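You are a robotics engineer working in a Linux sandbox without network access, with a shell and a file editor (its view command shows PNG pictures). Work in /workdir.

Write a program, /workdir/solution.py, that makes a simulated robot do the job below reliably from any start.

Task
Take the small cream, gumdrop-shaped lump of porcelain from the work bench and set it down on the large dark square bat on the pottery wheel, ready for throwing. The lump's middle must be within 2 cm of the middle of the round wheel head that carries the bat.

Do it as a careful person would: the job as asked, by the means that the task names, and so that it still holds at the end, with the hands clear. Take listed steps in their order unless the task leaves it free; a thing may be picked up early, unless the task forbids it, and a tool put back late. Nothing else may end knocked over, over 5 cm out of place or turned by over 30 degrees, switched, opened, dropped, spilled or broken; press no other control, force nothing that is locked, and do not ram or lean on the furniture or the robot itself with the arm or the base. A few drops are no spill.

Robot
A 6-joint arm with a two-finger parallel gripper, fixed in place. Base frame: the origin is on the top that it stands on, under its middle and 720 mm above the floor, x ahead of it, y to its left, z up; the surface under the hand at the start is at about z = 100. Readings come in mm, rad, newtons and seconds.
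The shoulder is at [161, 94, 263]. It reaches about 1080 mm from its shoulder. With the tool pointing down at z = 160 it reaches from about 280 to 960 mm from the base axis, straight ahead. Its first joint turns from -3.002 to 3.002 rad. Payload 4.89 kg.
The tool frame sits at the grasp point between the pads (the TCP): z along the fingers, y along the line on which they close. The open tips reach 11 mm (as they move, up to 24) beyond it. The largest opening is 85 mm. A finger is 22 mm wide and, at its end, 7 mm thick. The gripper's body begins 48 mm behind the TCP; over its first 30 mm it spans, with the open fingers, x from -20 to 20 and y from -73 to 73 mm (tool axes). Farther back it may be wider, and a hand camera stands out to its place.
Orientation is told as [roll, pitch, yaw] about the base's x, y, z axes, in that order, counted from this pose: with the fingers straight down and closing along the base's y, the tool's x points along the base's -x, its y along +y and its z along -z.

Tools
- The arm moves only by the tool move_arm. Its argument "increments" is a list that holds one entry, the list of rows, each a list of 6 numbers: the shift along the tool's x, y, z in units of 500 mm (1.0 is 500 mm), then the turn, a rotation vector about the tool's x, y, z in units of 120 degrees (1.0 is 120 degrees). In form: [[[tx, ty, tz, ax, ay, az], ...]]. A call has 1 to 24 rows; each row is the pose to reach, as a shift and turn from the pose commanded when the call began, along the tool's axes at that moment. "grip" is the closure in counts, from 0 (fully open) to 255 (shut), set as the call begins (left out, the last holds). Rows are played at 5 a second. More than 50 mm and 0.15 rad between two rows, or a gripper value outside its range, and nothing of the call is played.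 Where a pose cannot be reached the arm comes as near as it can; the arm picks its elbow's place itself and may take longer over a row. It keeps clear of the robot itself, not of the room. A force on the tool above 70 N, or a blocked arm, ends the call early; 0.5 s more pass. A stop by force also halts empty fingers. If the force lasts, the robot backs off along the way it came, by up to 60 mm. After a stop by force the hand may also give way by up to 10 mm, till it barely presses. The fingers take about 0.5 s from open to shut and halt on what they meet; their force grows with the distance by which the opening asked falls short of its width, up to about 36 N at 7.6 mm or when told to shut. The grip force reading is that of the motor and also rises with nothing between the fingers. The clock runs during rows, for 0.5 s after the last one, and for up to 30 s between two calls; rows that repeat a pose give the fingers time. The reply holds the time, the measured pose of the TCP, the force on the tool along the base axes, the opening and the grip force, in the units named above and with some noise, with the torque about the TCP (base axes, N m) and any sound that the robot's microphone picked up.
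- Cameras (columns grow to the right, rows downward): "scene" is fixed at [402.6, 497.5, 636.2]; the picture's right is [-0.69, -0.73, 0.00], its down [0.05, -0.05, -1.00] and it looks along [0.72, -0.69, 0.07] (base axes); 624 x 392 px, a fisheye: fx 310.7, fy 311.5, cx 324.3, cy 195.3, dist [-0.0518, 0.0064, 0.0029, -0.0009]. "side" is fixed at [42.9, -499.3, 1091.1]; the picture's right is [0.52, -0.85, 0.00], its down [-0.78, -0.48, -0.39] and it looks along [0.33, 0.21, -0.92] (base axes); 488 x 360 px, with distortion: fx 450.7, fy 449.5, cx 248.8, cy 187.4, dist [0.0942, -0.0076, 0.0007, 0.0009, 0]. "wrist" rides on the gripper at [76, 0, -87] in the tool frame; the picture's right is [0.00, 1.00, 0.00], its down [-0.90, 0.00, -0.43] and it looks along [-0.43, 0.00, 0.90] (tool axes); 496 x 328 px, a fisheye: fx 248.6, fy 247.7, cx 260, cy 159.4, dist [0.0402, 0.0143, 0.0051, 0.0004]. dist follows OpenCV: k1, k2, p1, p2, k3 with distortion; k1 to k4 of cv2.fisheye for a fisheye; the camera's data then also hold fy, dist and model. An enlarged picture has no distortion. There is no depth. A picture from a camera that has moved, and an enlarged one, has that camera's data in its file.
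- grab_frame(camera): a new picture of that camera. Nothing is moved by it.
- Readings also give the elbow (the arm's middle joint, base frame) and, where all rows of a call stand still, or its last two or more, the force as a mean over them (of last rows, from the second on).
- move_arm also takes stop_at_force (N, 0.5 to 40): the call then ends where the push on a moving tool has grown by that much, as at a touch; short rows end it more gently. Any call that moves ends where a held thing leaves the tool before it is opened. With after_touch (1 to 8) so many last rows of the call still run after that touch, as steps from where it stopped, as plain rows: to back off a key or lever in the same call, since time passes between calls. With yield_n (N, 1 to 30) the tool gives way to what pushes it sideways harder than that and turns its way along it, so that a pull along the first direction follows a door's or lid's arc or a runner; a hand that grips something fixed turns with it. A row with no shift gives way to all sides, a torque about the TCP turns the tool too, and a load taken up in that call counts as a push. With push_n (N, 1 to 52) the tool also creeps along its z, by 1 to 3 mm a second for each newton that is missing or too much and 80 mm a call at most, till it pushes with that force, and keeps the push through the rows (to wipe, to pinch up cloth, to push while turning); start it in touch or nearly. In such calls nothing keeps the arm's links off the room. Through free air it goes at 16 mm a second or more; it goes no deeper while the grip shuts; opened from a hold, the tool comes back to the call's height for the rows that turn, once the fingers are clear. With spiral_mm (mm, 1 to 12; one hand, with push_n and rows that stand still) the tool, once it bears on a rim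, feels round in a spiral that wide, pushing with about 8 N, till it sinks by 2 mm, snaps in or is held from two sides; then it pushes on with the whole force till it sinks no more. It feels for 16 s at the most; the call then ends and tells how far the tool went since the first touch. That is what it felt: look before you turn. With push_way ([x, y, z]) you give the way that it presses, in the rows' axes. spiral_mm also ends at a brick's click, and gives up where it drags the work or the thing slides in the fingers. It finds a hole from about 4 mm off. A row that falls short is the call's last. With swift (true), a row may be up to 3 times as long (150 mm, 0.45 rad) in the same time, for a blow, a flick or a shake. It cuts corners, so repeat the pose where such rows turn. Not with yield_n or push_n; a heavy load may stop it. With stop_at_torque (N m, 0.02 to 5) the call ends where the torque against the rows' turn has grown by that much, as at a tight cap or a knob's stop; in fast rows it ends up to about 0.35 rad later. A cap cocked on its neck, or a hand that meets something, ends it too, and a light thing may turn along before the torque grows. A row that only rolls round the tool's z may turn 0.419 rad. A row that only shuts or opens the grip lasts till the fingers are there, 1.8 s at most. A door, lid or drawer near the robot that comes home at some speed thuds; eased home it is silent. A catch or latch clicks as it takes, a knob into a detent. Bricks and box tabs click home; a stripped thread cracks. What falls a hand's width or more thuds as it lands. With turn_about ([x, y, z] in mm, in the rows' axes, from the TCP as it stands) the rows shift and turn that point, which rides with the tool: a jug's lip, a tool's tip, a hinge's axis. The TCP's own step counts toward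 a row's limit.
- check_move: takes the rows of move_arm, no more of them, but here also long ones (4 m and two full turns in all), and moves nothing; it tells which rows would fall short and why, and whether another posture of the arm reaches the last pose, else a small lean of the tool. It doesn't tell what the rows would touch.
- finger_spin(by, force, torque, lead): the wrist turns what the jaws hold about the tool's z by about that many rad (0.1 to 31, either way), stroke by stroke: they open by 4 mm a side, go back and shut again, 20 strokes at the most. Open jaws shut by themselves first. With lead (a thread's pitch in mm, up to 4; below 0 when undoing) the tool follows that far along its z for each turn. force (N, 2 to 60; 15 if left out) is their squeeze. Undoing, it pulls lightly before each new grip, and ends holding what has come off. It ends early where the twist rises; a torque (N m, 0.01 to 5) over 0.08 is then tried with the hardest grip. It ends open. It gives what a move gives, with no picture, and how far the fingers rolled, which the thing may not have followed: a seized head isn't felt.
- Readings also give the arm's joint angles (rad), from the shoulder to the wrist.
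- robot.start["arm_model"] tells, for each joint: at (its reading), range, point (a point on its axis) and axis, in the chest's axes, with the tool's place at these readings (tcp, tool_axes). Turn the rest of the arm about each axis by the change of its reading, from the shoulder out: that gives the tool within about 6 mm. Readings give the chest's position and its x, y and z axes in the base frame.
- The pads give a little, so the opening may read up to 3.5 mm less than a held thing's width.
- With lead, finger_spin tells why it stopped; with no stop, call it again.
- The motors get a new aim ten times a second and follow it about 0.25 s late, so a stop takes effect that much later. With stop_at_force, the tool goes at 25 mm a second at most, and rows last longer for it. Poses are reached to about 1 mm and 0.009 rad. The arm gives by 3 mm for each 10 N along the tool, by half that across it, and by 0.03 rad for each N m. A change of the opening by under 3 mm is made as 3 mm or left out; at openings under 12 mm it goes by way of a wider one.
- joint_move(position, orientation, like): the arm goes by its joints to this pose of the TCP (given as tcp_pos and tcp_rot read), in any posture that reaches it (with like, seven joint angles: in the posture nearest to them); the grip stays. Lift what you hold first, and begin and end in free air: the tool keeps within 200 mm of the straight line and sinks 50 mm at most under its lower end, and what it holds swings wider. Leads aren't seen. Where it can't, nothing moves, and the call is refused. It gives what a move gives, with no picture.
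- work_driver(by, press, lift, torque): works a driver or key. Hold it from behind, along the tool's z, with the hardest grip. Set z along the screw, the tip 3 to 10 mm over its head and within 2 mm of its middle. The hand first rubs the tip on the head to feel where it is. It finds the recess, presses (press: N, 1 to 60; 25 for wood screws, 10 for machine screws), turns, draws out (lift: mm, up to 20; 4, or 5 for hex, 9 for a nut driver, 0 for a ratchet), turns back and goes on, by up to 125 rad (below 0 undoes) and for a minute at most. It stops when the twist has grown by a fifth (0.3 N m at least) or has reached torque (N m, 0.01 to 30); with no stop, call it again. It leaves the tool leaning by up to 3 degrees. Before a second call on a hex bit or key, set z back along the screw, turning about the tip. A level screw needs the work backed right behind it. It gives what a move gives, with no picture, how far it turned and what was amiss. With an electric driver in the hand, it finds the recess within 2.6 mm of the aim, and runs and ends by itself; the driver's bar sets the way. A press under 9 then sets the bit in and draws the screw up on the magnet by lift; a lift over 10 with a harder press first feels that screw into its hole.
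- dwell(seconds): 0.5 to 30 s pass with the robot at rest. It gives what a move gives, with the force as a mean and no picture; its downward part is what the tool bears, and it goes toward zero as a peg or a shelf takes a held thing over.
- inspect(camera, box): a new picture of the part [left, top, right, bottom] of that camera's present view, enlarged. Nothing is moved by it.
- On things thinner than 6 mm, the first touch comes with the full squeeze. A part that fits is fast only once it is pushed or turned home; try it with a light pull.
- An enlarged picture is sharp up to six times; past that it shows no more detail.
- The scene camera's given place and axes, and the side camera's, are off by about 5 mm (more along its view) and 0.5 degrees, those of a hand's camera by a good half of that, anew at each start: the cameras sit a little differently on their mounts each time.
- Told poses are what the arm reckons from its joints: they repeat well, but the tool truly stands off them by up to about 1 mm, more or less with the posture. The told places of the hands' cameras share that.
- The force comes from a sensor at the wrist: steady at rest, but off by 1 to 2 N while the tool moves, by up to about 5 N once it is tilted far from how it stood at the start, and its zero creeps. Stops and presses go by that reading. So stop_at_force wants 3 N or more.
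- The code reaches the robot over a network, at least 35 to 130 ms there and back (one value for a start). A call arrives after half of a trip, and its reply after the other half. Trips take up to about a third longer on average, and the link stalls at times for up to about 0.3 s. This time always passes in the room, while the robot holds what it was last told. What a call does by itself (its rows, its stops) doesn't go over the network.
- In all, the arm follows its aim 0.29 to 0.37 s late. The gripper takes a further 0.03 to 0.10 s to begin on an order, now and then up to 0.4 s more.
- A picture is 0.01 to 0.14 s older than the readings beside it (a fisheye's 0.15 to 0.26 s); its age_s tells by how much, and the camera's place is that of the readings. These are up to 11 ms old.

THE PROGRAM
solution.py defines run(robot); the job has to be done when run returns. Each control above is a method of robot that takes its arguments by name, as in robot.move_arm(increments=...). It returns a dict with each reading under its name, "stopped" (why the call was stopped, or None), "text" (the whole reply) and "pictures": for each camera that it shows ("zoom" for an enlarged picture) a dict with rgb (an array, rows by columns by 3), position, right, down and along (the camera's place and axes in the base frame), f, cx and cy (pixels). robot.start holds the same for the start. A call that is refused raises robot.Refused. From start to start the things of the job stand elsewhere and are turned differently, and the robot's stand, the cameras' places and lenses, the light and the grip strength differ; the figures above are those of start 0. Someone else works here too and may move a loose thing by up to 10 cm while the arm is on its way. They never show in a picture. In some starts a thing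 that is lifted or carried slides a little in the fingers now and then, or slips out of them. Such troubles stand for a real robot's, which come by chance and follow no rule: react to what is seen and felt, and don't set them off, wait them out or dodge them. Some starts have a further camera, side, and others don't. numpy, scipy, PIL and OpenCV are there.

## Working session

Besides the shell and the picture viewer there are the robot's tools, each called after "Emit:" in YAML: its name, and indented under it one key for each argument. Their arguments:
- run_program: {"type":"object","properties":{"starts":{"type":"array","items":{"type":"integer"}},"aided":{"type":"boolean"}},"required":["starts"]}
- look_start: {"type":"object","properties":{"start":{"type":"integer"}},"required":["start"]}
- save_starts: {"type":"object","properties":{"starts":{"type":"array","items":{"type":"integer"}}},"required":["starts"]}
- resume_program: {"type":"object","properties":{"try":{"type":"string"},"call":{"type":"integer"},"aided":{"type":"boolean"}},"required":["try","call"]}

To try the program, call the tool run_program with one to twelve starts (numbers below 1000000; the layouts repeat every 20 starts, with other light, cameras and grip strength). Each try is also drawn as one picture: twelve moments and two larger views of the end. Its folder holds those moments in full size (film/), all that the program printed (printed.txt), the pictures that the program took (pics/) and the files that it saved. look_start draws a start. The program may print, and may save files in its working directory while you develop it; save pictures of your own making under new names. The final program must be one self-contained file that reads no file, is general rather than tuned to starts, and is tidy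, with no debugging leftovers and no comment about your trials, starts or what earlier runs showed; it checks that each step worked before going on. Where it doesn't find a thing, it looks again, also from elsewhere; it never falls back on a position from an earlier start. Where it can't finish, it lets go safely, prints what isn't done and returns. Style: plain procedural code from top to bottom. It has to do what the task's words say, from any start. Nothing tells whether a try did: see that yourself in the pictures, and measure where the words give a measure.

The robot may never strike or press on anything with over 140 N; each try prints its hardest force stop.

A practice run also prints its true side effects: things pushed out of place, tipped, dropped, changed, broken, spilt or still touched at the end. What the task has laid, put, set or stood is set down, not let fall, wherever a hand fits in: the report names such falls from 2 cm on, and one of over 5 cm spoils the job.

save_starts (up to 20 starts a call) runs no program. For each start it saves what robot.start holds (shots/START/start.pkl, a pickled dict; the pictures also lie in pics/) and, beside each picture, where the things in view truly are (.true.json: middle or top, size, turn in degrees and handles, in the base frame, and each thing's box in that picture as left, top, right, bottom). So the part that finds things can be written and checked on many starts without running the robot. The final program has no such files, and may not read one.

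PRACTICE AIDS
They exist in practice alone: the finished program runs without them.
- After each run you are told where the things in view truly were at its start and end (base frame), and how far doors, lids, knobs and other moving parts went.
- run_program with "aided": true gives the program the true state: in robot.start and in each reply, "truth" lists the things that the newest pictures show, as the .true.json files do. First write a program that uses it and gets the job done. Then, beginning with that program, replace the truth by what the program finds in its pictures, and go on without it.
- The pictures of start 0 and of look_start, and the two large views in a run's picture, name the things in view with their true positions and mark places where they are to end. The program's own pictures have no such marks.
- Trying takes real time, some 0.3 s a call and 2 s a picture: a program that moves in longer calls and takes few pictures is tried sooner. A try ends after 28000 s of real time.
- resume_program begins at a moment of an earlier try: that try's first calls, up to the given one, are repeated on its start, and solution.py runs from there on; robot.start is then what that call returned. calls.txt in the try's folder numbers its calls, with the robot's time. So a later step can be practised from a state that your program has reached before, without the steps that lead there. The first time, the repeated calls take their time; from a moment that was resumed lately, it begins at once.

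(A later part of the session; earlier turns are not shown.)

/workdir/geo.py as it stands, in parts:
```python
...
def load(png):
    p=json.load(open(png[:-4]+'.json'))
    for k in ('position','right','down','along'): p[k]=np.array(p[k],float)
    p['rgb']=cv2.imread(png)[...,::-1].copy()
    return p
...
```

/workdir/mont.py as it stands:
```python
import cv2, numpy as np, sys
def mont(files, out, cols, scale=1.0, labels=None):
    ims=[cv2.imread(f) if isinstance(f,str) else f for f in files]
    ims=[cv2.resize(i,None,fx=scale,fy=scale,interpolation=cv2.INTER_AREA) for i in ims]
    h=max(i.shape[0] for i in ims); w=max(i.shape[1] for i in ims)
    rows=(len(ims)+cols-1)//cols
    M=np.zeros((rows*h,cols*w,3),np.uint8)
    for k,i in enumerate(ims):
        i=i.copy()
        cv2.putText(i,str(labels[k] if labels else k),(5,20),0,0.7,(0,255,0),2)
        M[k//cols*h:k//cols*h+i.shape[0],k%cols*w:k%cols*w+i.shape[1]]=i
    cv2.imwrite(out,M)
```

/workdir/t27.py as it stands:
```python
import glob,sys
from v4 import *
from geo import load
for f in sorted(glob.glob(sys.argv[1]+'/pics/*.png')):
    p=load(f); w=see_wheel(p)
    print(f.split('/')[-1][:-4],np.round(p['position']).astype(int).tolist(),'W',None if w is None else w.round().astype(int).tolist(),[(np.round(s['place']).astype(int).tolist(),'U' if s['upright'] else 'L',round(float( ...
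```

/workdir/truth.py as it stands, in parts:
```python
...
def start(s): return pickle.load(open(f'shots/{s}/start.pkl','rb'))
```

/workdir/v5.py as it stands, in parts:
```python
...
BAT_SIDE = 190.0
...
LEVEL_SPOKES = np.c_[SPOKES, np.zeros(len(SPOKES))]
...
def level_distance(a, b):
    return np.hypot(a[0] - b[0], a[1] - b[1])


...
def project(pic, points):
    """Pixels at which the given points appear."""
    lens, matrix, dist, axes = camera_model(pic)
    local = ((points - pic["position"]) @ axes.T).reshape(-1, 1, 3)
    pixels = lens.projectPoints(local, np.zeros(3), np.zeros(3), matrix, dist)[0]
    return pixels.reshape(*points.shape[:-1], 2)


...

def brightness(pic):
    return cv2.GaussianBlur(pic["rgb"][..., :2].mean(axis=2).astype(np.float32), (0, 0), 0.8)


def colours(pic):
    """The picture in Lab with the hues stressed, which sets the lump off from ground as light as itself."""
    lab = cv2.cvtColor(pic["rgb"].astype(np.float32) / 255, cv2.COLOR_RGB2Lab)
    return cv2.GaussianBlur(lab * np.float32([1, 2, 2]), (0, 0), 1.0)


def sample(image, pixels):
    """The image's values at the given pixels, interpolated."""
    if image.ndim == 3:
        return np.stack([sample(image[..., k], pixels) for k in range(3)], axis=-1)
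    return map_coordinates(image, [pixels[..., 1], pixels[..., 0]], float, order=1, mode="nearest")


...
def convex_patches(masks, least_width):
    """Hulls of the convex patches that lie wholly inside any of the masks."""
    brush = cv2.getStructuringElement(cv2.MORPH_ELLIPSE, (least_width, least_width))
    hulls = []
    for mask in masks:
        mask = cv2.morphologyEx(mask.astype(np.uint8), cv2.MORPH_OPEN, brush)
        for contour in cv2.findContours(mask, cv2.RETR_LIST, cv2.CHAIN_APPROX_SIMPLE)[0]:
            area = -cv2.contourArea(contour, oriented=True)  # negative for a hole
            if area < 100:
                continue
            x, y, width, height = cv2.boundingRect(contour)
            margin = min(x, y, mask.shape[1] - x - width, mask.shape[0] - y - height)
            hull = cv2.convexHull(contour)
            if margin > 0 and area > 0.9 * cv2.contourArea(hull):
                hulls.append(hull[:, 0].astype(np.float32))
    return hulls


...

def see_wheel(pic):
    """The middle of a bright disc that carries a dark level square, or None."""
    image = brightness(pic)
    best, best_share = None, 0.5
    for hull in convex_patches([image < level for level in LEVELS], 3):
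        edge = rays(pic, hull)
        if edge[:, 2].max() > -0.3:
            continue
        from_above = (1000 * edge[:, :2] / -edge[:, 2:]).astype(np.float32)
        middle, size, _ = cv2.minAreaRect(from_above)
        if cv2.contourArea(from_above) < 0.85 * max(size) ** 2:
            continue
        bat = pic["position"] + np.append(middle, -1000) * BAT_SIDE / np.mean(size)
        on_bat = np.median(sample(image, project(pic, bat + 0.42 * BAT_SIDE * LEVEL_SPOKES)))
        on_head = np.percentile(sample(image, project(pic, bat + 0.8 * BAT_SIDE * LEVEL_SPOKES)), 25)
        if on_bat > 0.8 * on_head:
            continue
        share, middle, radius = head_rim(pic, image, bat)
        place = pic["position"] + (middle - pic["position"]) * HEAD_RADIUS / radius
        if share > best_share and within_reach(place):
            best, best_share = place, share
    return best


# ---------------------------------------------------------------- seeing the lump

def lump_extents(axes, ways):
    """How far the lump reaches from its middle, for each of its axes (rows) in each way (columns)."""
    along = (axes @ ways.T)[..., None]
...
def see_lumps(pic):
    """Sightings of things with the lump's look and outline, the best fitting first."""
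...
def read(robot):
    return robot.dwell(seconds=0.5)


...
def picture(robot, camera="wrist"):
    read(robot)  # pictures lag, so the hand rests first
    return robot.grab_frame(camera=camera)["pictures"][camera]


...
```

Emit:
run_program:
  starts: [45600,71301,126422,250803,366684,471145,593326,604507,777128,868689,911230,995571]

```text
start 45600: the program ran to its end; ended at 212 s after 135 calls; force stops 0; side effects: none; picture: runs/024_start45600/film.png
truly, at the start (base frame, mm): small porcelain lump middle [191.0, -520.0, 30.0]; wheel head top [661.0, -509.0, 173.0], turned 180.0 degrees; water pail middle [408.0, -228.0, 187.0], turned -180.0 degrees; square bat middle [661.0, -509.0, 178.0], turned -154.0 degrees; wheel head middle [661.0, -509.0, 164.0], turned to -0.0 degrees (shut 0.0, open 360.0); wheel speed knob middle [615.0, -222.0, 116.0], turned to 0.0 degrees (shut 0.0, open 200.0)
truly, at the end (base frame, mm): small porcelain lump middle [661.0, -508.0, 212.0]; wheel head top [661.0, -509.0, 173.0], turned -180.0 degrees; square bat middle [661.0, -509.0, 178.0], turned -154.0 degrees; wheel head middle [661.0, -509.0, 164.0], turned to 0.0 degrees (shut 0.0, open 360.0); wheel speed knob middle [615.0, -222.0, 116.0], turned to 0.0 degrees (shut 0.0, open 200.0); wheel direction switch middle [697.0, -203.0, 108.0], turned to 14.0 degrees (shut 14.0, open -14.0); water pail middle [408.0, -228.0, 187.0], turned -180.0 degrees; wheel power switch middle [756.0, -188.0, 108.0], turned to 14.0 degrees (shut 14.0, open -14.0)
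truly, parts that move: wheel head turns from 0 (shut) to 360 (open) degrees: -0 at the start, -0 to -0 on the way, 0 at the end; wheel speed knob turns from 0 (shut) to 200 (open) degrees: 0 at the start, 0 to 0 on the way, 0 at the end; wheel direction switch turns from 14 (shut) to -14 (open) degrees: 14 at the start, 14 to 14 on the way, 14 at the end; wheel power switch turns from 14 (shut) to -14 (open) degrees: 14 at the start, 14 to 14 on the way, 14 at the end; clay scale tare button slides from 0 (shut) to 2 (open) mm: -0 at the start, -0 to -0 on the way, -0 at the end
Done: the lump stands on the bat, 2 mm from the wheel's middle.

start 71301: the program ran to its end; ended at 169 s after 105 calls; force stops 0; side effects: none; picture: runs/024_start71301/film.png
truly, at the start (base frame, mm): small porcelain lump middle [191.0, -520.0, 30.0]; wheel head top [661.0, -509.0, 173.0], turned 180.0 degrees
truly, at the end (base frame, mm): small porcelain lump middle [662.0, -509.0, 212.0]; wheel head top [661.0, -509.0, 173.0], turned -180.0 degrees; square bat middle [661.0, -509.0, 178.0], turned -154.0 degrees; wheel head middle [661.0, -509.0, 164.0], turned to 0.0 degrees (shut 0.0, open 360.0); wheel speed knob middle [615.0, -222.0, 116.0], turned to 0.0 degrees (shut 0.0, open 200.0); wheel direction switch middle [697.0, -203.0, 108.0], turned to 14.0 degrees (shut 14.0, open -14.0); water pail middle [408.0, -228.0, 187.0], turned -180.0 degrees; wheel power switch middle [756.0, -188.0, 108.0], turned to 14.0 degrees (shut 14.0, open -14.0)
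truly, parts that move: wheel head turns from 0 (shut) to 360 (open) degrees: -0 at the start, -0 to -0 on the way, 0 at the end; wheel speed knob turns from 0 (shut) to 200 (open) degrees: 0 at the start, 0 to 0 on the way, 0 at the end; wheel direction switch turns from 14 (shut) to -14 (open) degrees: 14 at the start, 14 to 14 on the way, 14 at the end; wheel power switch turns from 14 (shut) to -14 (open) degrees: 14 at the start, 14 to 14 on the way, 14 at the end; clay scale tare button slides from 0 (shut) to 2 (open) mm: -0 at the start, -0 to -0 on the way, -0 at the end
Done: the lump stands on the bat, 0 mm from the wheel's middle.

start 126422: the program ran to its end; ended at 169 s after 103 calls; force stops 0; side effects: none; picture: runs/024_start126422/film.png
truly, at the start (base frame, mm): small porcelain lump middle [241.0, -520.0, 30.0]; wheel head top [711.0, -509.0, 173.0], turned 180.0 degrees; water pail middle [458.0, -228.0, 187.0], turned -180.0 degrees; wheel speed knob middle [665.0, -222.0, 116.0], turned to 0.0 degrees (shut 0.0, open 200.0)
truly, at the end (base frame, mm): small porcelain lump middle [711.0, -507.0, 212.0]; square bat middle [710.0, -509.0, 178.0], turned -154.0 degrees; wheel head middle [711.0, -509.0, 164.0], turned to 0.0 degrees (shut 0.0, open 360.0); wheel speed knob middle [665.0, -222.0, 116.0], turned to 0.0 degrees (shut 0.0, open 200.0); wheel direction switch middle [747.0, -203.0, 108.0], turned to 14.0 degrees (shut 14.0, open -14.0); water pail middle [458.0, -228.0, 187.0], turned -180.0 degrees; wheel power switch middle [806.0, -188.0, 108.0], turned to 14.0 degrees (shut 14.0, open -14.0)
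truly, parts that move: wheel speed knob turns from 0 (shut) to 200 (open) degrees: 0 at the start, 0 to 0 on the way, 0 at the end; wheel direction switch turns from 14 (shut) to -14 (open) degrees: 14 at the start, 14 to 14 on the way, 14 at the end; wheel power switch turns from 14 (shut) to -14 (open) degrees: 14 at the start, 14 to 14 on the way, 14 at the end; wheel head turns from 0 (shut) to 360 (open) degrees: -0 at the start, -0 to -0 on the way, 0 at the end; clay scale tare button slides from 0 (shut) to 2 (open) mm: -0 at the start, -0 to -0 on the way, -0 at the end; wheel head turns from 0 (shut) to 360 (open) degrees: 0 at the start, 0 to 0 on the way, 0 at the end
Done: the lump stands on the bat, 2 mm from the wheel's middle.

start 250803: the program ran to its end; ended at 167 s after 105 calls; force stops 0; side effects: none; picture: runs/024_start250803/film.png
truly, at the start (base frame, mm): small porcelain lump middle [241.0, -520.0, 30.0]; wheel head top [711.0, -509.0, 173.0], turned 180.0 degrees; water pail middle [458.0, -228.0, 187.0], turned -180.0 degrees; pottery wheel plug middle [250.0, -713.0, 70.0], turned -180.0 degrees; clay scale tare button middle [-23.0, -564.0, 19.0], slid to -0.0 (shut 0.0, open 2.0); bisque beaker middle [-118.0, -480.0, 45.0], turned 180.0 degrees; clay scale middle [32.0, -650.0, 9.0], turned 180.0 degrees
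truly, at the end (base frame, mm): small porcelain lump middle [711.0, -508.0, 212.0]; square bat middle [711.0, -509.0, 178.0], turned -154.0 degrees; wheel head middle [711.0, -509.0, 164.0], turned to 0.0 degrees (shut 0.0, open 360.0); wheel speed knob middle [665.0, -222.0, 116.0], turned to 0.0 degrees (shut 0.0, open 200.0); wheel direction switch middle [747.0, -203.0, 108.0], turned to 14.0 degrees (shut 14.0, open -14.0); water pail middle [458.0, -228.0, 187.0], turned -180.0 degrees; wheel power switch middle [806.0, -188.0, 108.0], turned to 14.0 degrees (shut 14.0, open -14.0)
truly, parts that move: clay scale tare button slides from 0 (shut) to 2 (open) mm: -0 at the start, -0 to -0 on the way, -0 at the end; wheel head turns from 0 (shut) to 360 (open) degrees: -0 at the start, -0 to -0 on the way, -0 at the end; wheel speed knob turns from 0 (shut) to 200 (open) degrees: 0 at the start, 0 to 0 on the way, 0 at the end; wheel direction switch turns from 14 (shut) to -14 (open) degrees: 14 at the start, 14 to 14 on the way, 14 at the end; wheel power switch turns from 14 (shut) to -14 (open) degrees: 14 at the start, 14 to 14 on the way, 14 at the end; wheel head turns from 0 (shut) to 360 (open) degrees: -0 at the start, -0 to -0 on the way, 0 at the end
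Done: the lump stands on the bat, 1 mm from the wheel's middle.

start 366684: the program ran to its end; ended at 178 s after 110 calls; force stops 0; side effects: none; picture: runs/024_start366684/film.png
truly, at the start (base frame, mm): small porcelain lump middle [241.0, -520.0, 30.0]; wheel head top [711.0, -509.0, 173.0], turned 180.0 degrees; bisque beaker middle [-127.0, -480.0, 45.0], turned 180.0 degrees; clay scale tare button middle [-32.0, -564.0, 19.0], slid to -0.0 (shut 0.0, open 2.0); clay scale middle [23.0, -650.0, 9.0], turned 180.0 degrees; pottery wheel plug middle [250.0, -713.0, 70.0], turned -180.0 degrees
truly, at the end (base frame, mm): small porcelain lump middle [711.0, -509.0, 212.0]; square bat middle [711.0, -509.0, 178.0], turned -154.0 degrees; wheel head middle [711.0, -509.0, 164.0], turned to 0.0 degrees (shut 0.0, open 360.0); wheel speed knob middle [665.0, -222.0, 116.0], turned to 0.0 degrees (shut 0.0, open 200.0); wheel direction switch middle [747.0, -203.0, 108.0], turned to 14.0 degrees (shut 14.0, open -14.0); water pail middle [458.0, -228.0, 187.0], turned -180.0 degrees; wheel power switch middle [806.0, -188.0, 108.0], turned to 14.0 degrees (shut 14.0, open -14.0)
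truly, parts that move: clay scale tare button slides from 0 (shut) to 2 (open) mm: -0 at the start, -0 to -0 on the way, -0 at the end; wheel head turns from 0 (shut) to 360 (open) degrees: -0 at the start, -0 to -0 on the way, 0 at the end; wheel speed knob turns from 0 (shut) to 200 (open) degrees: 0 at the start, 0 to 0 on the way, 0 at the end; wheel direction switch turns from 14 (shut) to -14 (open) degrees: 14 at the start, 14 to 14 on the way, 14 at the end; wheel power switch turns from 14 (shut) to -14 (open) degrees: 14 at the start, 14 to 14 on the way, 14 at the end; wheel head turns from 0 (shut) to 360 (open) degrees: 0 at the start, 0 to 0 on the way, 0 at the end
Done: the lump stands on the bat, 1 mm from the wheel's middle.

start 471145: the program ran to its end; ended at 171 s after 110 calls; force stops 0; side effects: none; picture: runs/024_start471145/film.png
truly, at the start (base frame, mm): small porcelain lump middle [241.0, -520.0, 30.0]; wheel head top [711.0, -509.0, 173.0], turned 180.0 degrees; pottery wheel plug middle [250.0, -713.0, 70.0], turned -180.0 degrees; clay scale middle [-50.0, -496.0, 9.0], turned 180.0 degrees
truly, at the end (base frame, mm): small porcelain lump middle [711.0, -509.0, 212.0]; wheel head top [711.0, -509.0, 173.0], turned -180.0 degrees; square bat middle [711.0, -509.0, 178.0], turned -154.0 degrees; wheel head middle [711.0, -509.0, 164.0], turned to 0.0 degrees (shut 0.0, open 360.0); wheel speed knob middle [665.0, -222.0, 116.0], turned to 0.0 degrees (shut 0.0, open 200.0); wheel direction switch middle [747.0, -203.0, 108.0], turned to 14.0 degrees (shut 14.0, open -14.0); water pail middle [458.0, -228.0, 187.0], turned -180.0 degrees; wheel power switch middle [806.0, -188.0, 108.0], turned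 to 14.0 degrees (shut 14.0, open -14.0)
truly, parts that move: wheel head turns from 0 (shut) to 360 (open) degrees: -0 at the start, -0 to -0 on the way, 0 at the end; wheel speed knob turns from 0 (shut) to 200 (open) degrees: 0 at the start, 0 to 0 on the way, 0 at the end; wheel direction switch turns from 14 (shut) to -14 (open) degrees: 14 at the start, 14 to 14 on the way, 14 at the end; wheel power switch turns from 14 (shut) to -14 (open) degrees: 14 at the start, 14 to 14 on the way, 14 at the end; clay scale tare button slides from 0 (shut) to 2 (open) mm: -0 at the start, -0 to -0 on the way, -0 at the end
Done: the lump stands on the bat, 1 mm from the wheel's middle.

start 593326: the program ran to its end; ended at 173 s after 109 calls; force stops 0; side effects: none; picture: runs/024_start593326/film.png
truly, at the start (base frame, mm): small porcelain lump middle [241.0, -520.0, 30.0]; wheel head top [711.0, -509.0, 173.0], turned 180.0 degrees; water pail middle [458.0, -228.0, 187.0], turned -180.0 degrees; wheel speed knob middle [665.0, -222.0, 116.0], turned to 0.0 degrees (shut 0.0, open 200.0); wheel direction switch middle [747.0, -203.0, 108.0], turned to 14.0 degrees (shut 14.0, open -14.0); square bat middle [711.0, -509.0, 178.0], turned -154.0 degrees; wheel head middle [711.0, -509.0, 164.0], turned to -0.0 degrees (shut 0.0, open 360.0); wheel power switch middle [806.0, -188.0, 108.0], turned to 14.0 degrees (shut 14.0, open -14.0)
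truly, at the end (base frame, mm): small porcelain lump middle [711.0, -508.0, 212.0]; square bat middle [710.0, -509.0, 178.0], turned -154.0 degrees; wheel head middle [711.0, -509.0, 164.0], turned to 0.0 degrees (shut 0.0, open 360.0); wheel speed knob middle [665.0, -222.0, 116.0], turned to 0.0 degrees (shut 0.0, open 200.0); wheel direction switch middle [747.0, -203.0, 108.0], turned to 14.0 degrees (shut 14.0, open -14.0); water pail middle [458.0, -228.0, 187.0], turned -180.0 degrees; wheel power switch middle [806.0, -188.0, 108.0], turned to 14.0 degrees (shut 14.0, open -14.0)
truly, parts that move: wheel speed knob turns from 0 (shut) to 200 (open) degrees: 0 at the start, 0 to 0 on the way, 0 at the end; wheel direction switch turns from 14 (shut) to -14 (open) degrees: 14 at the start, 14 to 14 on the way, 14 at the end; wheel head turns from 0 (shut) to 360 (open) degrees: -0 at the start, -0 to -0 on the way, 0 at the end; wheel power switch turns from 14 (shut) to -14 (open) degrees: 14 at the start, 14 to 14 on the way, 14 at the end; clay scale tare button slides from 0 (shut) to 2 (open) mm: -0 at the start, -0 to -0 on the way, -0 at the end; wheel head turns from 0 (shut) to 360 (open) degrees: 0 at the start, 0 to 0 on the way, 0 at the end
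Done: the lump stands on the bat, 1 mm from the wheel's middle.

start 604507: the program ran to its end; ended at 161 s after 102 calls; force stops 0; side effects: none; picture: runs/024_start604507/film.png
truly, at the start (base frame, mm): small porcelain lump middle [241.0, -520.0, 30.0]; wheel head top [711.0, -509.0, 173.0], turned 180.0 degrees; water pail middle [458.0, -228.0, 187.0], turned -180.0 degrees
truly, at the end (base frame, mm): small porcelain lump middle [711.0, -508.0, 212.0]; wheel head top [711.0, -509.0, 173.0], turned -180.0 degrees; square bat middle [711.0, -509.0, 178.0], turned -154.0 degrees; wheel head middle [711.0, -509.0, 164.0], turned to 0.0 degrees (shut 0.0, open 360.0); wheel speed knob middle [665.0, -222.0, 116.0], turned to 0.0 degrees (shut 0.0, open 200.0); wheel direction switch middle [747.0, -203.0, 108.0], turned to 14.0 degrees (shut 14.0, open -14.0); water pail middle [458.0, -228.0, 187.0], turned -180.0 degrees; wheel power switch middle [806.0, -188.0, 108.0], turned to 14.0 degrees (shut 14.0, open -14.0)
truly, parts that move: wheel head turns from 0 (shut) to 360 (open) degrees: -0 at the start, -0 to -0 on the way, 0 at the end; wheel speed knob turns from 0 (shut) to 200 (open) degrees: 0 at the start, 0 to 0 on the way, 0 at the end; wheel direction switch turns from 14 (shut) to -14 (open) degrees: 14 at the start, 14 to 14 on the way, 14 at the end; wheel power switch turns from 14 (shut) to -14 (open) degrees: 14 at the start, 14 to 14 on the way, 14 at the end; clay scale tare button slides from 0 (shut) to 2 (open) mm: -0 at the start, -0 to -0 on the way, -0 at the end
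Done: the lump stands on the bat, 1 mm from the wheel's middle.

start 777128: the program ran to its end; ended at 172 s after 107 calls; force stops 0; side effects: none; picture: runs/024_start777128/film.png
truly, at the start (base frame, mm): small porcelain lump middle [241.0, -520.0, 30.0]; wheel head top [711.0, -509.0, 173.0], turned 180.0 degrees; water pail middle [458.0, -228.0, 187.0], turned -180.0 degrees; square bat middle [711.0, -509.0, 178.0], turned -154.0 degrees; wheel head middle [711.0, -509.0, 164.0], turned to -0.0 degrees (shut 0.0, open 360.0); wheel speed knob middle [665.0, -222.0, 116.0], turned to 0.0 degrees (shut 0.0, open 200.0); pottery wheel cord middle [370.0, -647.0, 8.0]
truly, at the end (base frame, mm): small porcelain lump middle [710.0, -508.0, 212.0]; wheel head top [711.0, -509.0, 173.0], turned -180.0 degrees; square bat middle [711.0, -509.0, 178.0], turned -154.0 degrees; wheel head middle [711.0, -509.0, 164.0], turned to 0.0 degrees (shut 0.0, open 360.0); wheel speed knob middle [665.0, -222.0, 116.0], turned to 0.0 degrees (shut 0.0, open 200.0); wheel direction switch middle [747.0, -203.0, 108.0], turned to 14.0 degrees (shut 14.0, open -14.0); water pail middle [458.0, -228.0, 187.0], turned -180.0 degrees; wheel power switch middle [806.0, -188.0, 108.0], turned to 14.0 degrees (shut 14.0, open -14.0)
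truly, parts that move: wheel head turns from 0 (shut) to 360 (open) degrees: -0 at the start, -0 to -0 on the way, 0 at the end; wheel speed knob turns from 0 (shut) to 200 (open) degrees: 0 at the start, 0 to 0 on the way, 0 at the end; wheel direction switch turns from 14 (shut) to -14 (open) degrees: 14 at the start, 14 to 14 on the way, 14 at the end; wheel power switch turns from 14 (shut) to -14 (open) degrees: 14 at the start, 14 to 14 on the way, 14 at the end; clay scale tare button slides from 0 (shut) to 2 (open) mm: -0 at the start, -0 to -0 on the way, -0 at the end
Done: the lump stands on the bat, 2 mm from the wheel's middle.

start 868689: the program ran to its end; ended at 260 s after 169 calls; force stops 0; side effects: none; picture: runs/024_start868689/film.png
truly, at the start (base frame, mm): small porcelain lump middle [241.0, -520.0, 30.0]; wheel head top [711.0, -509.0, 173.0], turned 180.0 degrees; pottery wheel plug middle [250.0, -713.0, 70.0], turned -180.0 degrees; pottery wheel cord middle [370.0, -647.0, 8.0]; water pail middle [458.0, -228.0, 187.0], turned -180.0 degrees
truly, at the end (base frame, mm): small porcelain lump middle [241.0, -520.0, 30.0]; wheel head top [711.0, -509.0, 173.0], turned 180.0 degrees
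truly, parts that move: wheel head turns from 0 (shut) to 360 (open) degrees: -0 at the start, -0 to -0 on the way, -0 at the end; wheel speed knob turns from 0 (shut) to 200 (open) degrees: 0 at the start, 0 to 0 on the way, 0 at the end; wheel direction switch turns from 14 (shut) to -14 (open) degrees: 14 at the start, 14 to 14 on the way, 14 at the end; wheel power switch turns from 14 (shut) to -14 (open) degrees: 14 at the start, 14 to 14 on the way, 14 at the end
Not done: the wheel was not found, so the lump was left on the bench.

start 911230: the program ran to its end; ended at 164 s after 103 calls; force stops 0; side effects: none; picture: runs/024_start911230/film.png
truly, at the start (base frame, mm): small porcelain lump middle [241.0, -520.0, 30.0]; wheel head top [711.0, -509.0, 173.0], turned 180.0 degrees; wheel speed knob middle [665.0, -222.0, 116.0], turned to 0.0 degrees (shut 0.0, open 200.0); water pail middle [458.0, -228.0, 187.0], turned -180.0 degrees; wheel direction switch middle [747.0, -203.0, 108.0], turned to 14.0 degrees (shut 14.0, open -14.0); wheel power switch middle [806.0, -188.0, 108.0], turned to 14.0 degrees (shut 14.0, open -14.0)
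truly, at the end (base frame, mm): small porcelain lump middle [710.0, -508.0, 212.0]; wheel head top [711.0, -509.0, 173.0], turned -180.0 degrees; square bat middle [711.0, -509.0, 178.0], turned -154.0 degrees; wheel head middle [711.0, -509.0, 164.0], turned to 0.0 degrees (shut 0.0, open 360.0); wheel speed knob middle [665.0, -222.0, 116.0], turned to 0.0 degrees (shut 0.0, open 200.0); wheel direction switch middle [747.0, -203.0, 108.0], turned to 14.0 degrees (shut 14.0, open -14.0); water pail middle [458.0, -228.0, 187.0], turned -180.0 degrees; wheel power switch middle [806.0, -188.0, 108.0], turned to 14.0 degrees (shut 14.0, open -14.0)
truly, parts that move: wheel speed knob turns from 0 (shut) to 200 (open) degrees: 0 at the start, 0 to 0 on the way, 0 at the end; wheel direction switch turns from 14 (shut) to -14 (open) degrees: 14 at the start, 14 to 14 on the way, 14 at the end; wheel power switch turns from 14 (shut) to -14 (open) degrees: 14 at the start, 14 to 14 on the way, 14 at the end; wheel head turns from 0 (shut) to 360 (open) degrees: -0 at the start, -0 to -0 on the way, 0 at the end; clay scale tare button slides from 0 (shut) to 2 (open) mm: -0 at the start, -0 to -0 on the way, -0 at the end
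Done: the lump stands on the bat, 1 mm from the wheel's middle.

start 995571: the program ran to its end; ended at 173 s after 107 calls; force stops 0; side effects: none; picture: runs/024_start995571/film.png
truly, at the start (base frame, mm): small porcelain lump middle [191.0, -520.0, 30.0]; wheel head top [661.0, -509.0, 173.0], turned 180.0 degrees; water pail middle [408.0, -228.0, 187.0], turned -180.0 degrees; wheel speed knob middle [615.0, -222.0, 116.0], turned to 0.0 degrees (shut 0.0, open 200.0); square bat middle [661.0, -509.0, 178.0], turned -154.0 degrees; wheel head middle [661.0, -509.0, 164.0], turned to -0.0 degrees (shut 0.0, open 360.0); wheel direction switch middle [697.0, -203.0, 108.0], turned to 14.0 degrees (shut 14.0, open -14.0)
truly, at the end (base frame, mm): small porcelain lump middle [661.0, -508.0, 212.0]; wheel head top [661.0, -509.0, 173.0], turned -180.0 degrees; square bat middle [661.0, -509.0, 178.0], turned -154.0 degrees; wheel head middle [661.0, -509.0, 164.0], turned to 0.0 degrees (shut 0.0, open 360.0); wheel speed knob middle [615.0, -222.0, 116.0], turned to 0.0 degrees (shut 0.0, open 200.0); wheel direction switch middle [697.0, -203.0, 108.0], turned to 14.0 degrees (shut 14.0, open -14.0); water pail middle [408.0, -228.0, 187.0], turned -180.0 degrees; wheel power switch middle [756.0, -188.0, 108.0], turned to 14.0 degrees (shut 14.0, open -14.0)
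truly, parts that move: wheel speed knob turns from 0 (shut) to 200 (open) degrees: 0 at the start, 0 to 0 on the way, 0 at the end; wheel head turns from 0 (shut) to 360 (open) degrees: -0 at the start, -0 to -0 on the way, 0 at the end; wheel direction switch turns from 14 (shut) to -14 (open) degrees: 14 at the start, 14 to 14 on the way, 14 at the end; wheel power switch turns from 14 (shut) to -14 (open) degrees: 14 at the start, 14 to 14 on the way, 14 at the end; clay scale tare button slides from 0 (shut) to 2 (open) mm: -0 at the start, -0 to -0 on the way, -0 at the end
Done: the lump stands on the bat, 1 mm from the wheel's middle.
```

```bash
cd /workdir && sed -i 's/from v4/from v5/' t27.py && python t27.py runs/024_start868689 | cut -c1-75; python - <<'E'
import glob,json,numpy as np
from mont import mont
fs=sorted(glob.glob('runs/024_start868689/pics/*.png'))
sel=[f for f in fs if '000_' in f and 'wrist' not in f]
w=[f for f in fs if 'wrist' in f]
w.sort(key=lambda f: np.hypot(*(np.array(json.load(open(f[:-4]+'.json'))['position'][:2])-[711,-509])))
sel=(sel+w)[:6]
mont(sel,'v/a.png',3,0.75,[f.split('/')[-1][:-4] for f in sel])
E
```

```text
000_scene [399, -649, 633] W None [([243, -522, 64], 'U', 0.52)]
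000_side [659, -347, 1134] W [714, -514, 178] [([255, -522, 64], 'U', 0.6)]
000_wrist [179, -525, 481] W None [([240, -522, 45], 'U', 0.7), ([469, -801
005_wrist [179, -525, 481] W None [([239, -522, 48], 'U', 0.71), ([466, -79
008_side [659, -347, 1134] W [714, -514, 177] [([255, -522, 64], 'U', 0.6)]
015_wrist [736, -361, 545] W [710, -506, 173] []
024_wrist [574, -576, 541] W None []
030_wrist [676, -600, 540] W None [([260, -522, 47], 'U', 0.66)]
038_wrist [632, -330, 540] W None [([257, -509, 53], 'U', 0.49)]
044_wrist [787, -442, 541] W None [([278, -509, 60], 'U', 1.25)]
052_wrist [519, -487, 540] W None []
054_scene [399, -649, 633] W None [([243, -522, 64], 'U', 0.53)]
060_wrist [234, -598, 482] W None [([244, -524, 45], 'U', 0.83)]
066_wrist [183, -501, 482] W None [([239, -521, 46], 'U', 0.63)]
072_wrist [281, -452, 481] W None [([242, -515, 48], 'U', 0.62), ([84, -892
078_wrist [327, -554, 481] W None [([247, -519, 47], 'U', 0.7)]
085_wrist [264, -331, 638] W None [([239, -512, 52], 'U', 0.37)]
091_wrist [246, -307, 596] W None []
097_wrist [94, -414, 637] W None [([233, -513, 57], 'U', 0.59)]
103_wrist [89, -385, 598] W None []
109_wrist [381, -183, 638] W None [([244, -507, 54], 'U', 0.38)]
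114_wrist [355, -171, 596] W None []
120_wrist [424, 0, 638] W None []
126_wrist [394, 0, 596] W [709, -510, 174] []
133_wrist [732, -358, 542] W None []
140_wrist [573, -580, 542] W None []
145_wrist [676, -602, 541] W None []
153_wrist [632, -335, 542] W None [([254, -511, 50], 'U', 0.52)]
158_wrist [788, -447, 541] W None [([270, -511, 53], 'U', 0.98)]
165_wrist [518, -490, 541] W None []
172_wrist [382, 184, 638] W None []
178_wrist [355, 171, 596] W None []
183_wrist [264, 332, 637] W None []
189_wrist [245, 309, 595] W None []
194_wrist [94, 413, 638] W None []
200_wrist [87, 384, 596] W None []
```

View /workdir/v/a.png

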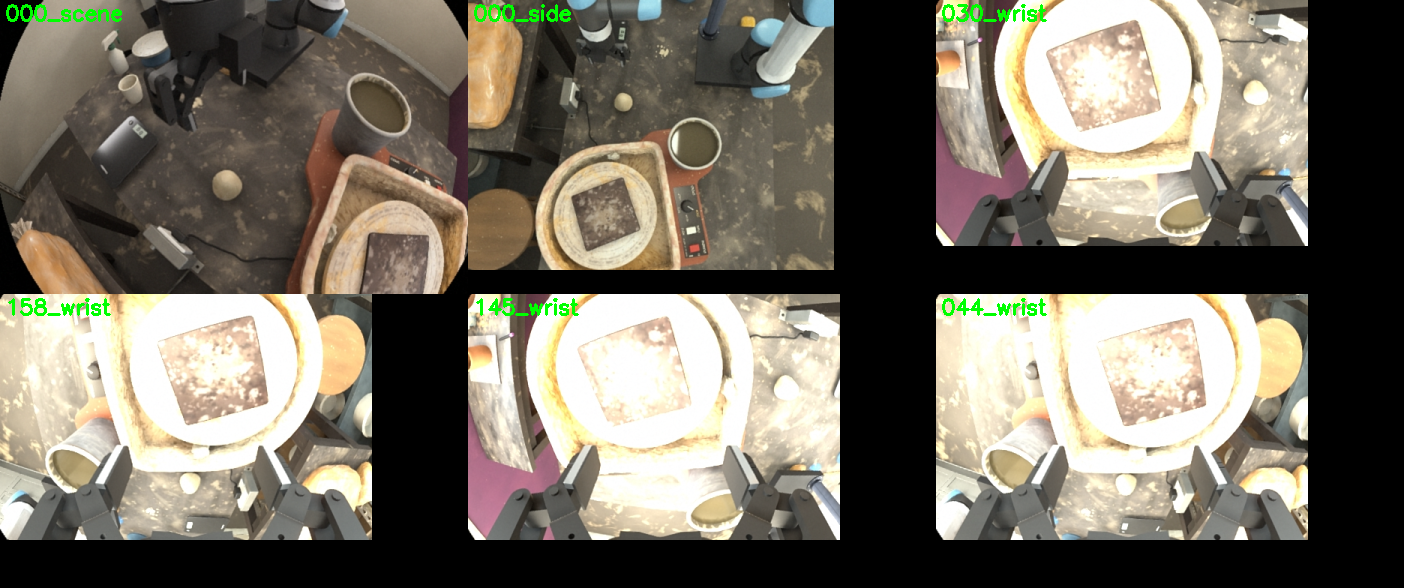

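```bash
cd /workdir && python - <<'E'
import glob,json
from v5 import *
from geo import load
print(list(json.load(open('runs/024_start868689/pics/030_wrist.json'))))
B=np.array([711,-509,182.])
def stats(f,B):
    p=load(f)
    if level_distance(p['position'],B)>230 or p['position'][2]<500: return None
    im=brightness(p)
    return round(float(p['rgb'].mean())),round(float(np.median(sample(im,project(p,B+0.42*190*LEVEL_SPOKES))))),round(float(np.percentile(sample(im,project(p,B+0.8*190*LEVEL_SPOKES)),25)))
for f in sorted(glob.glob('runs/024_start868689/pics/*wrist.png')):
    s=stats(f,B); print(f[-13:-10],s if s else round(float(load(f)['rgb'].mean())),end='; ')
print()
R=[]
for d in sorted(glob.glob('runs/01[89]*')+glob.glob('runs/02[04]*')):
    n=int(d.split('start')[1]); B=np.array([661 if n%20 in(0,1,11) else 711,-509,182.])
    S=[s for s in (stats(f,B) for f in sorted(glob.glob(d+'/pics/*wrist.png'))[:7]) if s]
    if S: R.append((max(s[1] for s in S),min(s[1] for s in S),n))
print(sorted(R)[-14:], len(R))
E
```

```text
['position', 'right', 'down', 'along', 'f', 'cx', 'cy', 'fy', 'dist', 'model', 'age_s']
000 158; 005 173; 015 (183, 200, 255); 024 (186, 237, 254); 030 (179, 223, 255); 038 (191, 223, 254); 044 (202, 228, 254); 052 (170, 206, 254); 060 167; 066 165; 072 174; 078 159; 085 171; 091 170; 097 170; 103 148; 109 175; 114 175; 120 181; 126 157; 133 (186, 205, 254); 140 (185, 238, 255); 145 (200, 252, 254); 153 (183, 208, 254); 158 (192, 212, 255); 165 (191, 244, 254); 172 175; 178 190; 183 181; 189 186; 194 192; 200 190; 
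[(139, 110, 2043), (140, 120, 604507), (141, 120, 593326), (141, 124, 648127), (141, 128, 987651), (142, 111, 517306), (145, 123, 730948), (145, 125, 104762), (146, 129, 995571), (149, 122, 2040), (150, 141, 250803), (152, 126, 471145), (160, 123, 777128), (237, 200, 868689)] 44
```

```bash
cd /workdir && python - <<'E'
from v5 import *
from geo import load
from mont import mont
ims=[]
for n in ('145','165','024','109'):
    p=load(f'runs/024_start868689/pics/{n}_wrist.png')
    m=p['rgb'].min(axis=2).astype(np.float32)
    g=(255*(cv2.GaussianBlur(m,(0,0),0.8)/255)**5).astype(np.uint8)
    ims.append(cv2.cvtColor(g,cv2.COLOR_GRAY2BGR))
mont(ims,'v/a.png',2,0.9,['145','165','024','109'])
E
```

```text
(no output)
```

View /workdir/v/a.png

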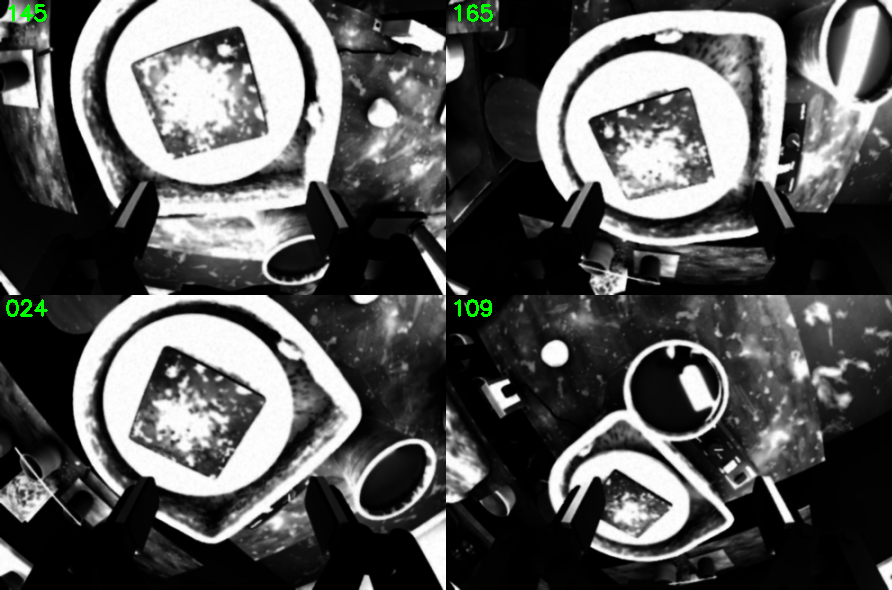

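```bash
cd /workdir && cp v5.py v6.py && python - <<'E'
s=open('v6.py').read()
old='''def colours(pic):'''
new='''def highlights(pic):
    """The palest shades spread out and cleared of specks, which brings back outlines in an overexposed picture."""
    palest = cv2.GaussianBlur(pic["rgb"].min(axis=2).astype(np.float32), (0, 0), 0.8)
    return cv2.morphologyEx(255 * (palest / 255) ** 5, cv2.MORPH_OPEN, round_brush(9))


def colours(pic):'''
assert old in s; s=s.replace(old,new)
old='''def brightness(pic):'''
new='''def round_brush(width):
    return cv2.getStructuringElement(cv2.MORPH_ELLIPSE, (width, width))


def brightness(pic):'''
s=s.replace(old,new)
old='''    brush = cv2.getStructuringElement(cv2.MORPH_ELLIPSE, (least_width, least_width))
'''
assert old in s; s=s.replace(old,'')
old='cv2.MORPH_OPEN, brush)'
assert old in s; s=s.replace(old,'cv2.MORPH_OPEN, round_brush(least_width))')
old='''def see_wheel(pic):
    """The middle of a bright disc that carries a dark level square, or None."""
    image = brightness(pic)
'''
new='''def disc_with_square(pic, image):
    """The middle of a bright disc that carries a dark level square, or None."""
'''
assert old in s; s=s.replace(old,new)
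old='''            best, best_share = place, share
    return best
'''
new='''            best, best_share = place, share
    return best


def see_wheel(pic):
    place = disc_with_square(pic, brightness(pic))
    return disc_with_square(pic, highlights(pic)) if place is None else place
'''
assert old in s; s=s.replace(old,new)
old='on_bat = np.median(sample(image, project(pic, bat + 0.42 * BAT_SIDE * LEVEL_SPOKES)))'
new='on_bat = np.percentile(sample(image, project(pic, bat + 0.42 * BAT_SIDE * LEVEL_SPOKES)), 35)'
assert old in s; s=s.replace(old,new)
open('v6.py','w').write(s)
E
cat > t28.py <<'E'
import glob,json,sys,importlib
import numpy as np, cv2, v5
M=importlib.import_module(sys.argv[1])
from geo import load
from multiprocessing import Pool
def H(f):
    import re
    n=int(re.search(r'(?:start|shots/)(\d+)',f).group(1)); return np.array([661 if n%20 in(0,1,11) else 711,-509,173.])
def work(a):
    cv2.setNumThreads(1)
    f,g=a; p=load(f)
    if g!=1: p['rgb']=(255*np.clip((p['rgb']/255.)**2.2*g,0,1)**(1/2.2)).astype(np.uint8)
    return [None if w is None else w-H(f) for w in (v5.see_wheel(p),M.see_wheel(p))]
def close(f):
    j=json.load(open(f[:-4]+'.json')); return M.level_distance(j['position'],H(f))<230 and 500<j['position'][2]<570
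def report(name,items):
    with Pool(2) as pool: R=pool.map(work,items)
    for k in (0,1):
        e=np.array([r[k] for r in R if r[k] is not None]).reshape(-1,3); d=np.hypot(e[:,0],e[:,1]); ok=d<40
        print(name,'old' if k==0 else 'new',ok.sum(),'/',len(R),'false',(~ok).sum(),'xy max %.1f z %.1f..%.1f'%(d[ok].max(),e[ok,2].min(),e[ok,2].max()) if ok.any() else '',flush=True)
if __name__=='__main__':
    bad=sorted(glob.glob('runs/024_start868689/pics/*wrist.png'))
    report('868689 close',[(f,1) for f in bad if close(f)]); report('868689 close x1.3',[(f,1.3) for f in bad if close(f)]); report('868689 far',[(f,1) for f in bad if not close(f)])
    cl=[f for f in sorted(glob.glob('runs/02[04]*/pics/0[0-3]*wrist.png')) if close(f) and '868689' not in f]
    for g in (1,2,3,4.5): report(f'others x{g}',[(f,g) for f in cl])
    report('start pictures',[(f,1) for f in sorted(glob.glob('shots/*/pics/*.png'))])
E
OMP_NUM_THREADS=1 OPENBLAS_NUM_THREADS=1 python t28.py v6
```

```text
868689 close old 1 / 12 false 0 xy max 3.1 z 0.2..0.2
868689 close new 10 / 12 false 0 xy max 4.3 z -2.5..1.4
868689 close x1.3 old 0 / 12 false 0 
868689 close x1.3 new 8 / 12 false 0 xy max 4.6 z -1.1..0.8
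868689 far old 1 / 20 false 0 xy max 2.2 z 1.2..1.2
868689 far new 2 / 20 false 0 xy max 5.0 z -3.6..1.2
others x1 old 71 / 71 false 0 xy max 6.7 z -7.0..3.6
others x1 new 71 / 71 false 0 xy max 6.7 z -7.0..3.6
others x2 old 69 / 71 false 0 xy max 6.8 z -5.7..5.6
others x2 new 71 / 71 false 0 xy max 6.8 z -5.7..5.6
others x3 old 32 / 71 false 0 xy max 7.2 z -4.2..6.4
others x3 new 71 / 71 false 0 xy max 7.2 z -7.9..6.4
others x4.5 old 7 / 71 false 0 xy max 7.5 z -3.3..2.5
others x4.5 new 66 / 71 false 0 xy max 7.5 z -6.7..5.3
start pictures old 61 / 120 false 0 xy max 31.5 z -12.5..27.0
start pictures new 61 / 120 false 0 xy max 31.5 z -12.5..27.0
```

```bash
cd /workdir && cp v6.py solution.py && md5sum solution.py
```

```text
bc50e284067b4400b8a1a2c2e7a97732  solution.py
```

Emit:
run_program:
  starts: [868689]

```text
start 868689: the program ran to its end; ended at 177 s after 107 calls; force stops 0; side effects: none; picture: runs/025_start868689/film.png
truly, at the start (base frame, mm): small porcelain lump middle [241.0, -520.0, 30.0]; wheel head top [711.0, -509.0, 173.0], turned 180.0 degrees; pottery wheel plug middle [250.0, -713.0, 70.0], turned -180.0 degrees; pottery wheel cord middle [370.0, -647.0, 8.0]; water pail middle [458.0, -228.0, 187.0], turned -180.0 degrees
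truly, at the end (base frame, mm): small porcelain lump middle [711.0, -507.0, 212.0]; wheel head top [711.0, -509.0, 173.0], turned -180.0 degrees; square bat middle [711.0, -509.0, 178.0], turned -154.0 degrees; wheel head middle [711.0, -509.0, 164.0], turned to 0.0 degrees (shut 0.0, open 360.0); wheel speed knob middle [665.0, -222.0, 116.0], turned to 0.0 degrees (shut 0.0, open 200.0); wheel direction switch middle [747.0, -203.0, 108.0], turned to 14.0 degrees (shut 14.0, open -14.0); water pail middle [458.0, -228.0, 187.0], turned -180.0 degrees; wheel power switch middle [806.0, -188.0, 108.0], turned to 14.0 degrees (shut 14.0, open -14.0)
truly, parts that move: wheel head turns from 0 (shut) to 360 (open) degrees: -0 at the start, -0 to -0 on the way, 0 at the end; wheel speed knob turns from 0 (shut) to 200 (open) degrees: 0 at the start, 0 to 0 on the way, 0 at the end; wheel direction switch turns from 14 (shut) to -14 (open) degrees: 14 at the start, 14 to 14 on the way, 14 at the end; wheel power switch turns from 14 (shut) to -14 (open) degrees: 14 at the start, 14 to 14 on the way, 14 at the end; clay scale tare button slides from 0 (shut) to 2 (open) mm: -0 at the start, -0 to -0 on the way, -0 at the end
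Done: the lump stands on the bat, 1 mm from the wheel's middle.
```

```bash
cd /workdir && sed -i 's/from v5/from v6/' t27.py && python t27.py runs/025_start868689 | cut -c1-110 | head -30
```

```text
000_scene [399, -649, 633] W None [([243, -522, 64], 'U', 0.52)]
000_side [659, -347, 1134] W [714, -514, 178] [([255, -522, 64], 'U', 0.6)]
000_wrist [179, -525, 481] W None [([240, -522, 45], 'U', 0.7), ([469, -801, 191], 'L', 1.33)]
005_wrist [179, -525, 481] W None [([239, -522, 48], 'U', 0.71), ([466, -798, 194], 'L', 1.44)]
008_side [659, -347, 1134] W [714, -514, 177] [([255, -522, 64], 'U', 0.6)]
015_wrist [736, -361, 545] W [710, -506, 173] []
024_wrist [574, -576, 541] W [714, -509, 171] []
027_wrist [574, -576, 541] W [714, -510, 171] []
029_side [659, -347, 1134] W None []
032_scene [399, -649, 633] W None [([243, -522, 63], 'U', 0.56)]
038_wrist [175, -554, 468] W None [([240, -523, 46], 'U', 0.73), ([872, 129, -19], 'L', 1.47)]
046_wrist [312, -490, 468] W None [([244, -516, 50], 'U', 0.83)]
054_wrist [312, -488, 315] W None [([243, -516, 40], 'U', 0.65)]
062_wrist [174, -551, 315] W None [([241, -523, 37], 'U', 0.73)]
076_wrist [166, -522, 151] W None [([241, -521, 31], 'U', 0.32)]
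119_wrist [636, -508, 419] W None [([710, -507, 220], 'U', 1.28)]
124_wrist [667, -569, 467] W [714, -509, 173] [([713, -510, 227], 'U', 1.28)]
132_wrist [755, -444, 467] W [710, -506, 172] [([712, -503, 221], 'U', 0.66)]
```

```bash
cd /workdir && cat > t29.py <<'E'
import glob,json,sys,importlib,re
import numpy as np, cv2
M=importlib.import_module(sys.argv[1])
from geo import load
from multiprocessing import Pool
def P(f,k):
    n=int(re.search(r'start(\d+)',f).group(1)); dx=0 if n%20 in(0,1,11) else 50
    return np.array([[191+dx,-520,30.],[661+dx,-508,212.]])[k]
def work(a):
    cv2.setNumThreads(1)
    f,g,k=a; p=load(f)
    p['rgb']=(255*np.clip((p['rgb']/255.)**2.2*g,0,1)**(1/2.2)).astype(np.uint8)
    r=M.see_lumps(p); L=P(f,k); s=[x for x in r if M.level_distance(x['place'],L)<160]
    return None if not s else (*(s[0]['place']-L),s[0]['upright'],s[0]['misfit'])
if __name__=='__main__':
    ds=[d for d in sorted(glob.glob('runs/02[04]*')) if '868689' not in d and '333344' not in d]
    bat=[f for d in ds for f in sorted(glob.glob(d+'/pics/*wrist.png'))[-2:]]
    bench=[f for d in ds for f in sorted(glob.glob(d+'/pics/*wrist.png'))[-7:-3:3]]
    for name,fs,k in (('bat',bat,1),('bench',bench,0)):
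        for g in (2,3,4.5):
            with Pool(2) as pool: R=pool.map(work,[(f,g,k) for f in fs])
            A=np.array([r for r in R if r],float).reshape(-1,5)
            print(name,g,len(A),'/',len(R),'lying',int((A[:,3]==0).sum()),'xy max %.1f z %.1f..%.1f misfit max %.2f'%(np.hypot(A[:,0],A[:,1]).max(),A[:,2].min(),A[:,2].max(),A[:,4].max()),flush=True)
E
OMP_NUM_THREADS=1 OPENBLAS_NUM_THREADS=1 python t29.py v6
```

```text
bat 2 44 / 44 lying 0 xy max 8.0 z -0.4..17.3 misfit max 1.41
bat 3 37 / 44 lying 0 xy max 8.5 z 1.0..23.3 misfit max 1.30
bat 4.5 33 / 44 lying 0 xy max 9.5 z 2.4..28.0 misfit max 1.55
bench 2 44 / 44 lying 0 xy max 8.3 z -3.6..18.2 misfit max 0.95
bench 3 44 / 44 lying 0 xy max 8.1 z -3.8..17.2 misfit max 0.84
bench 4.5 44 / 44 lying 0 xy max 8.1 z -4.0..17.7 misfit max 1.06
```

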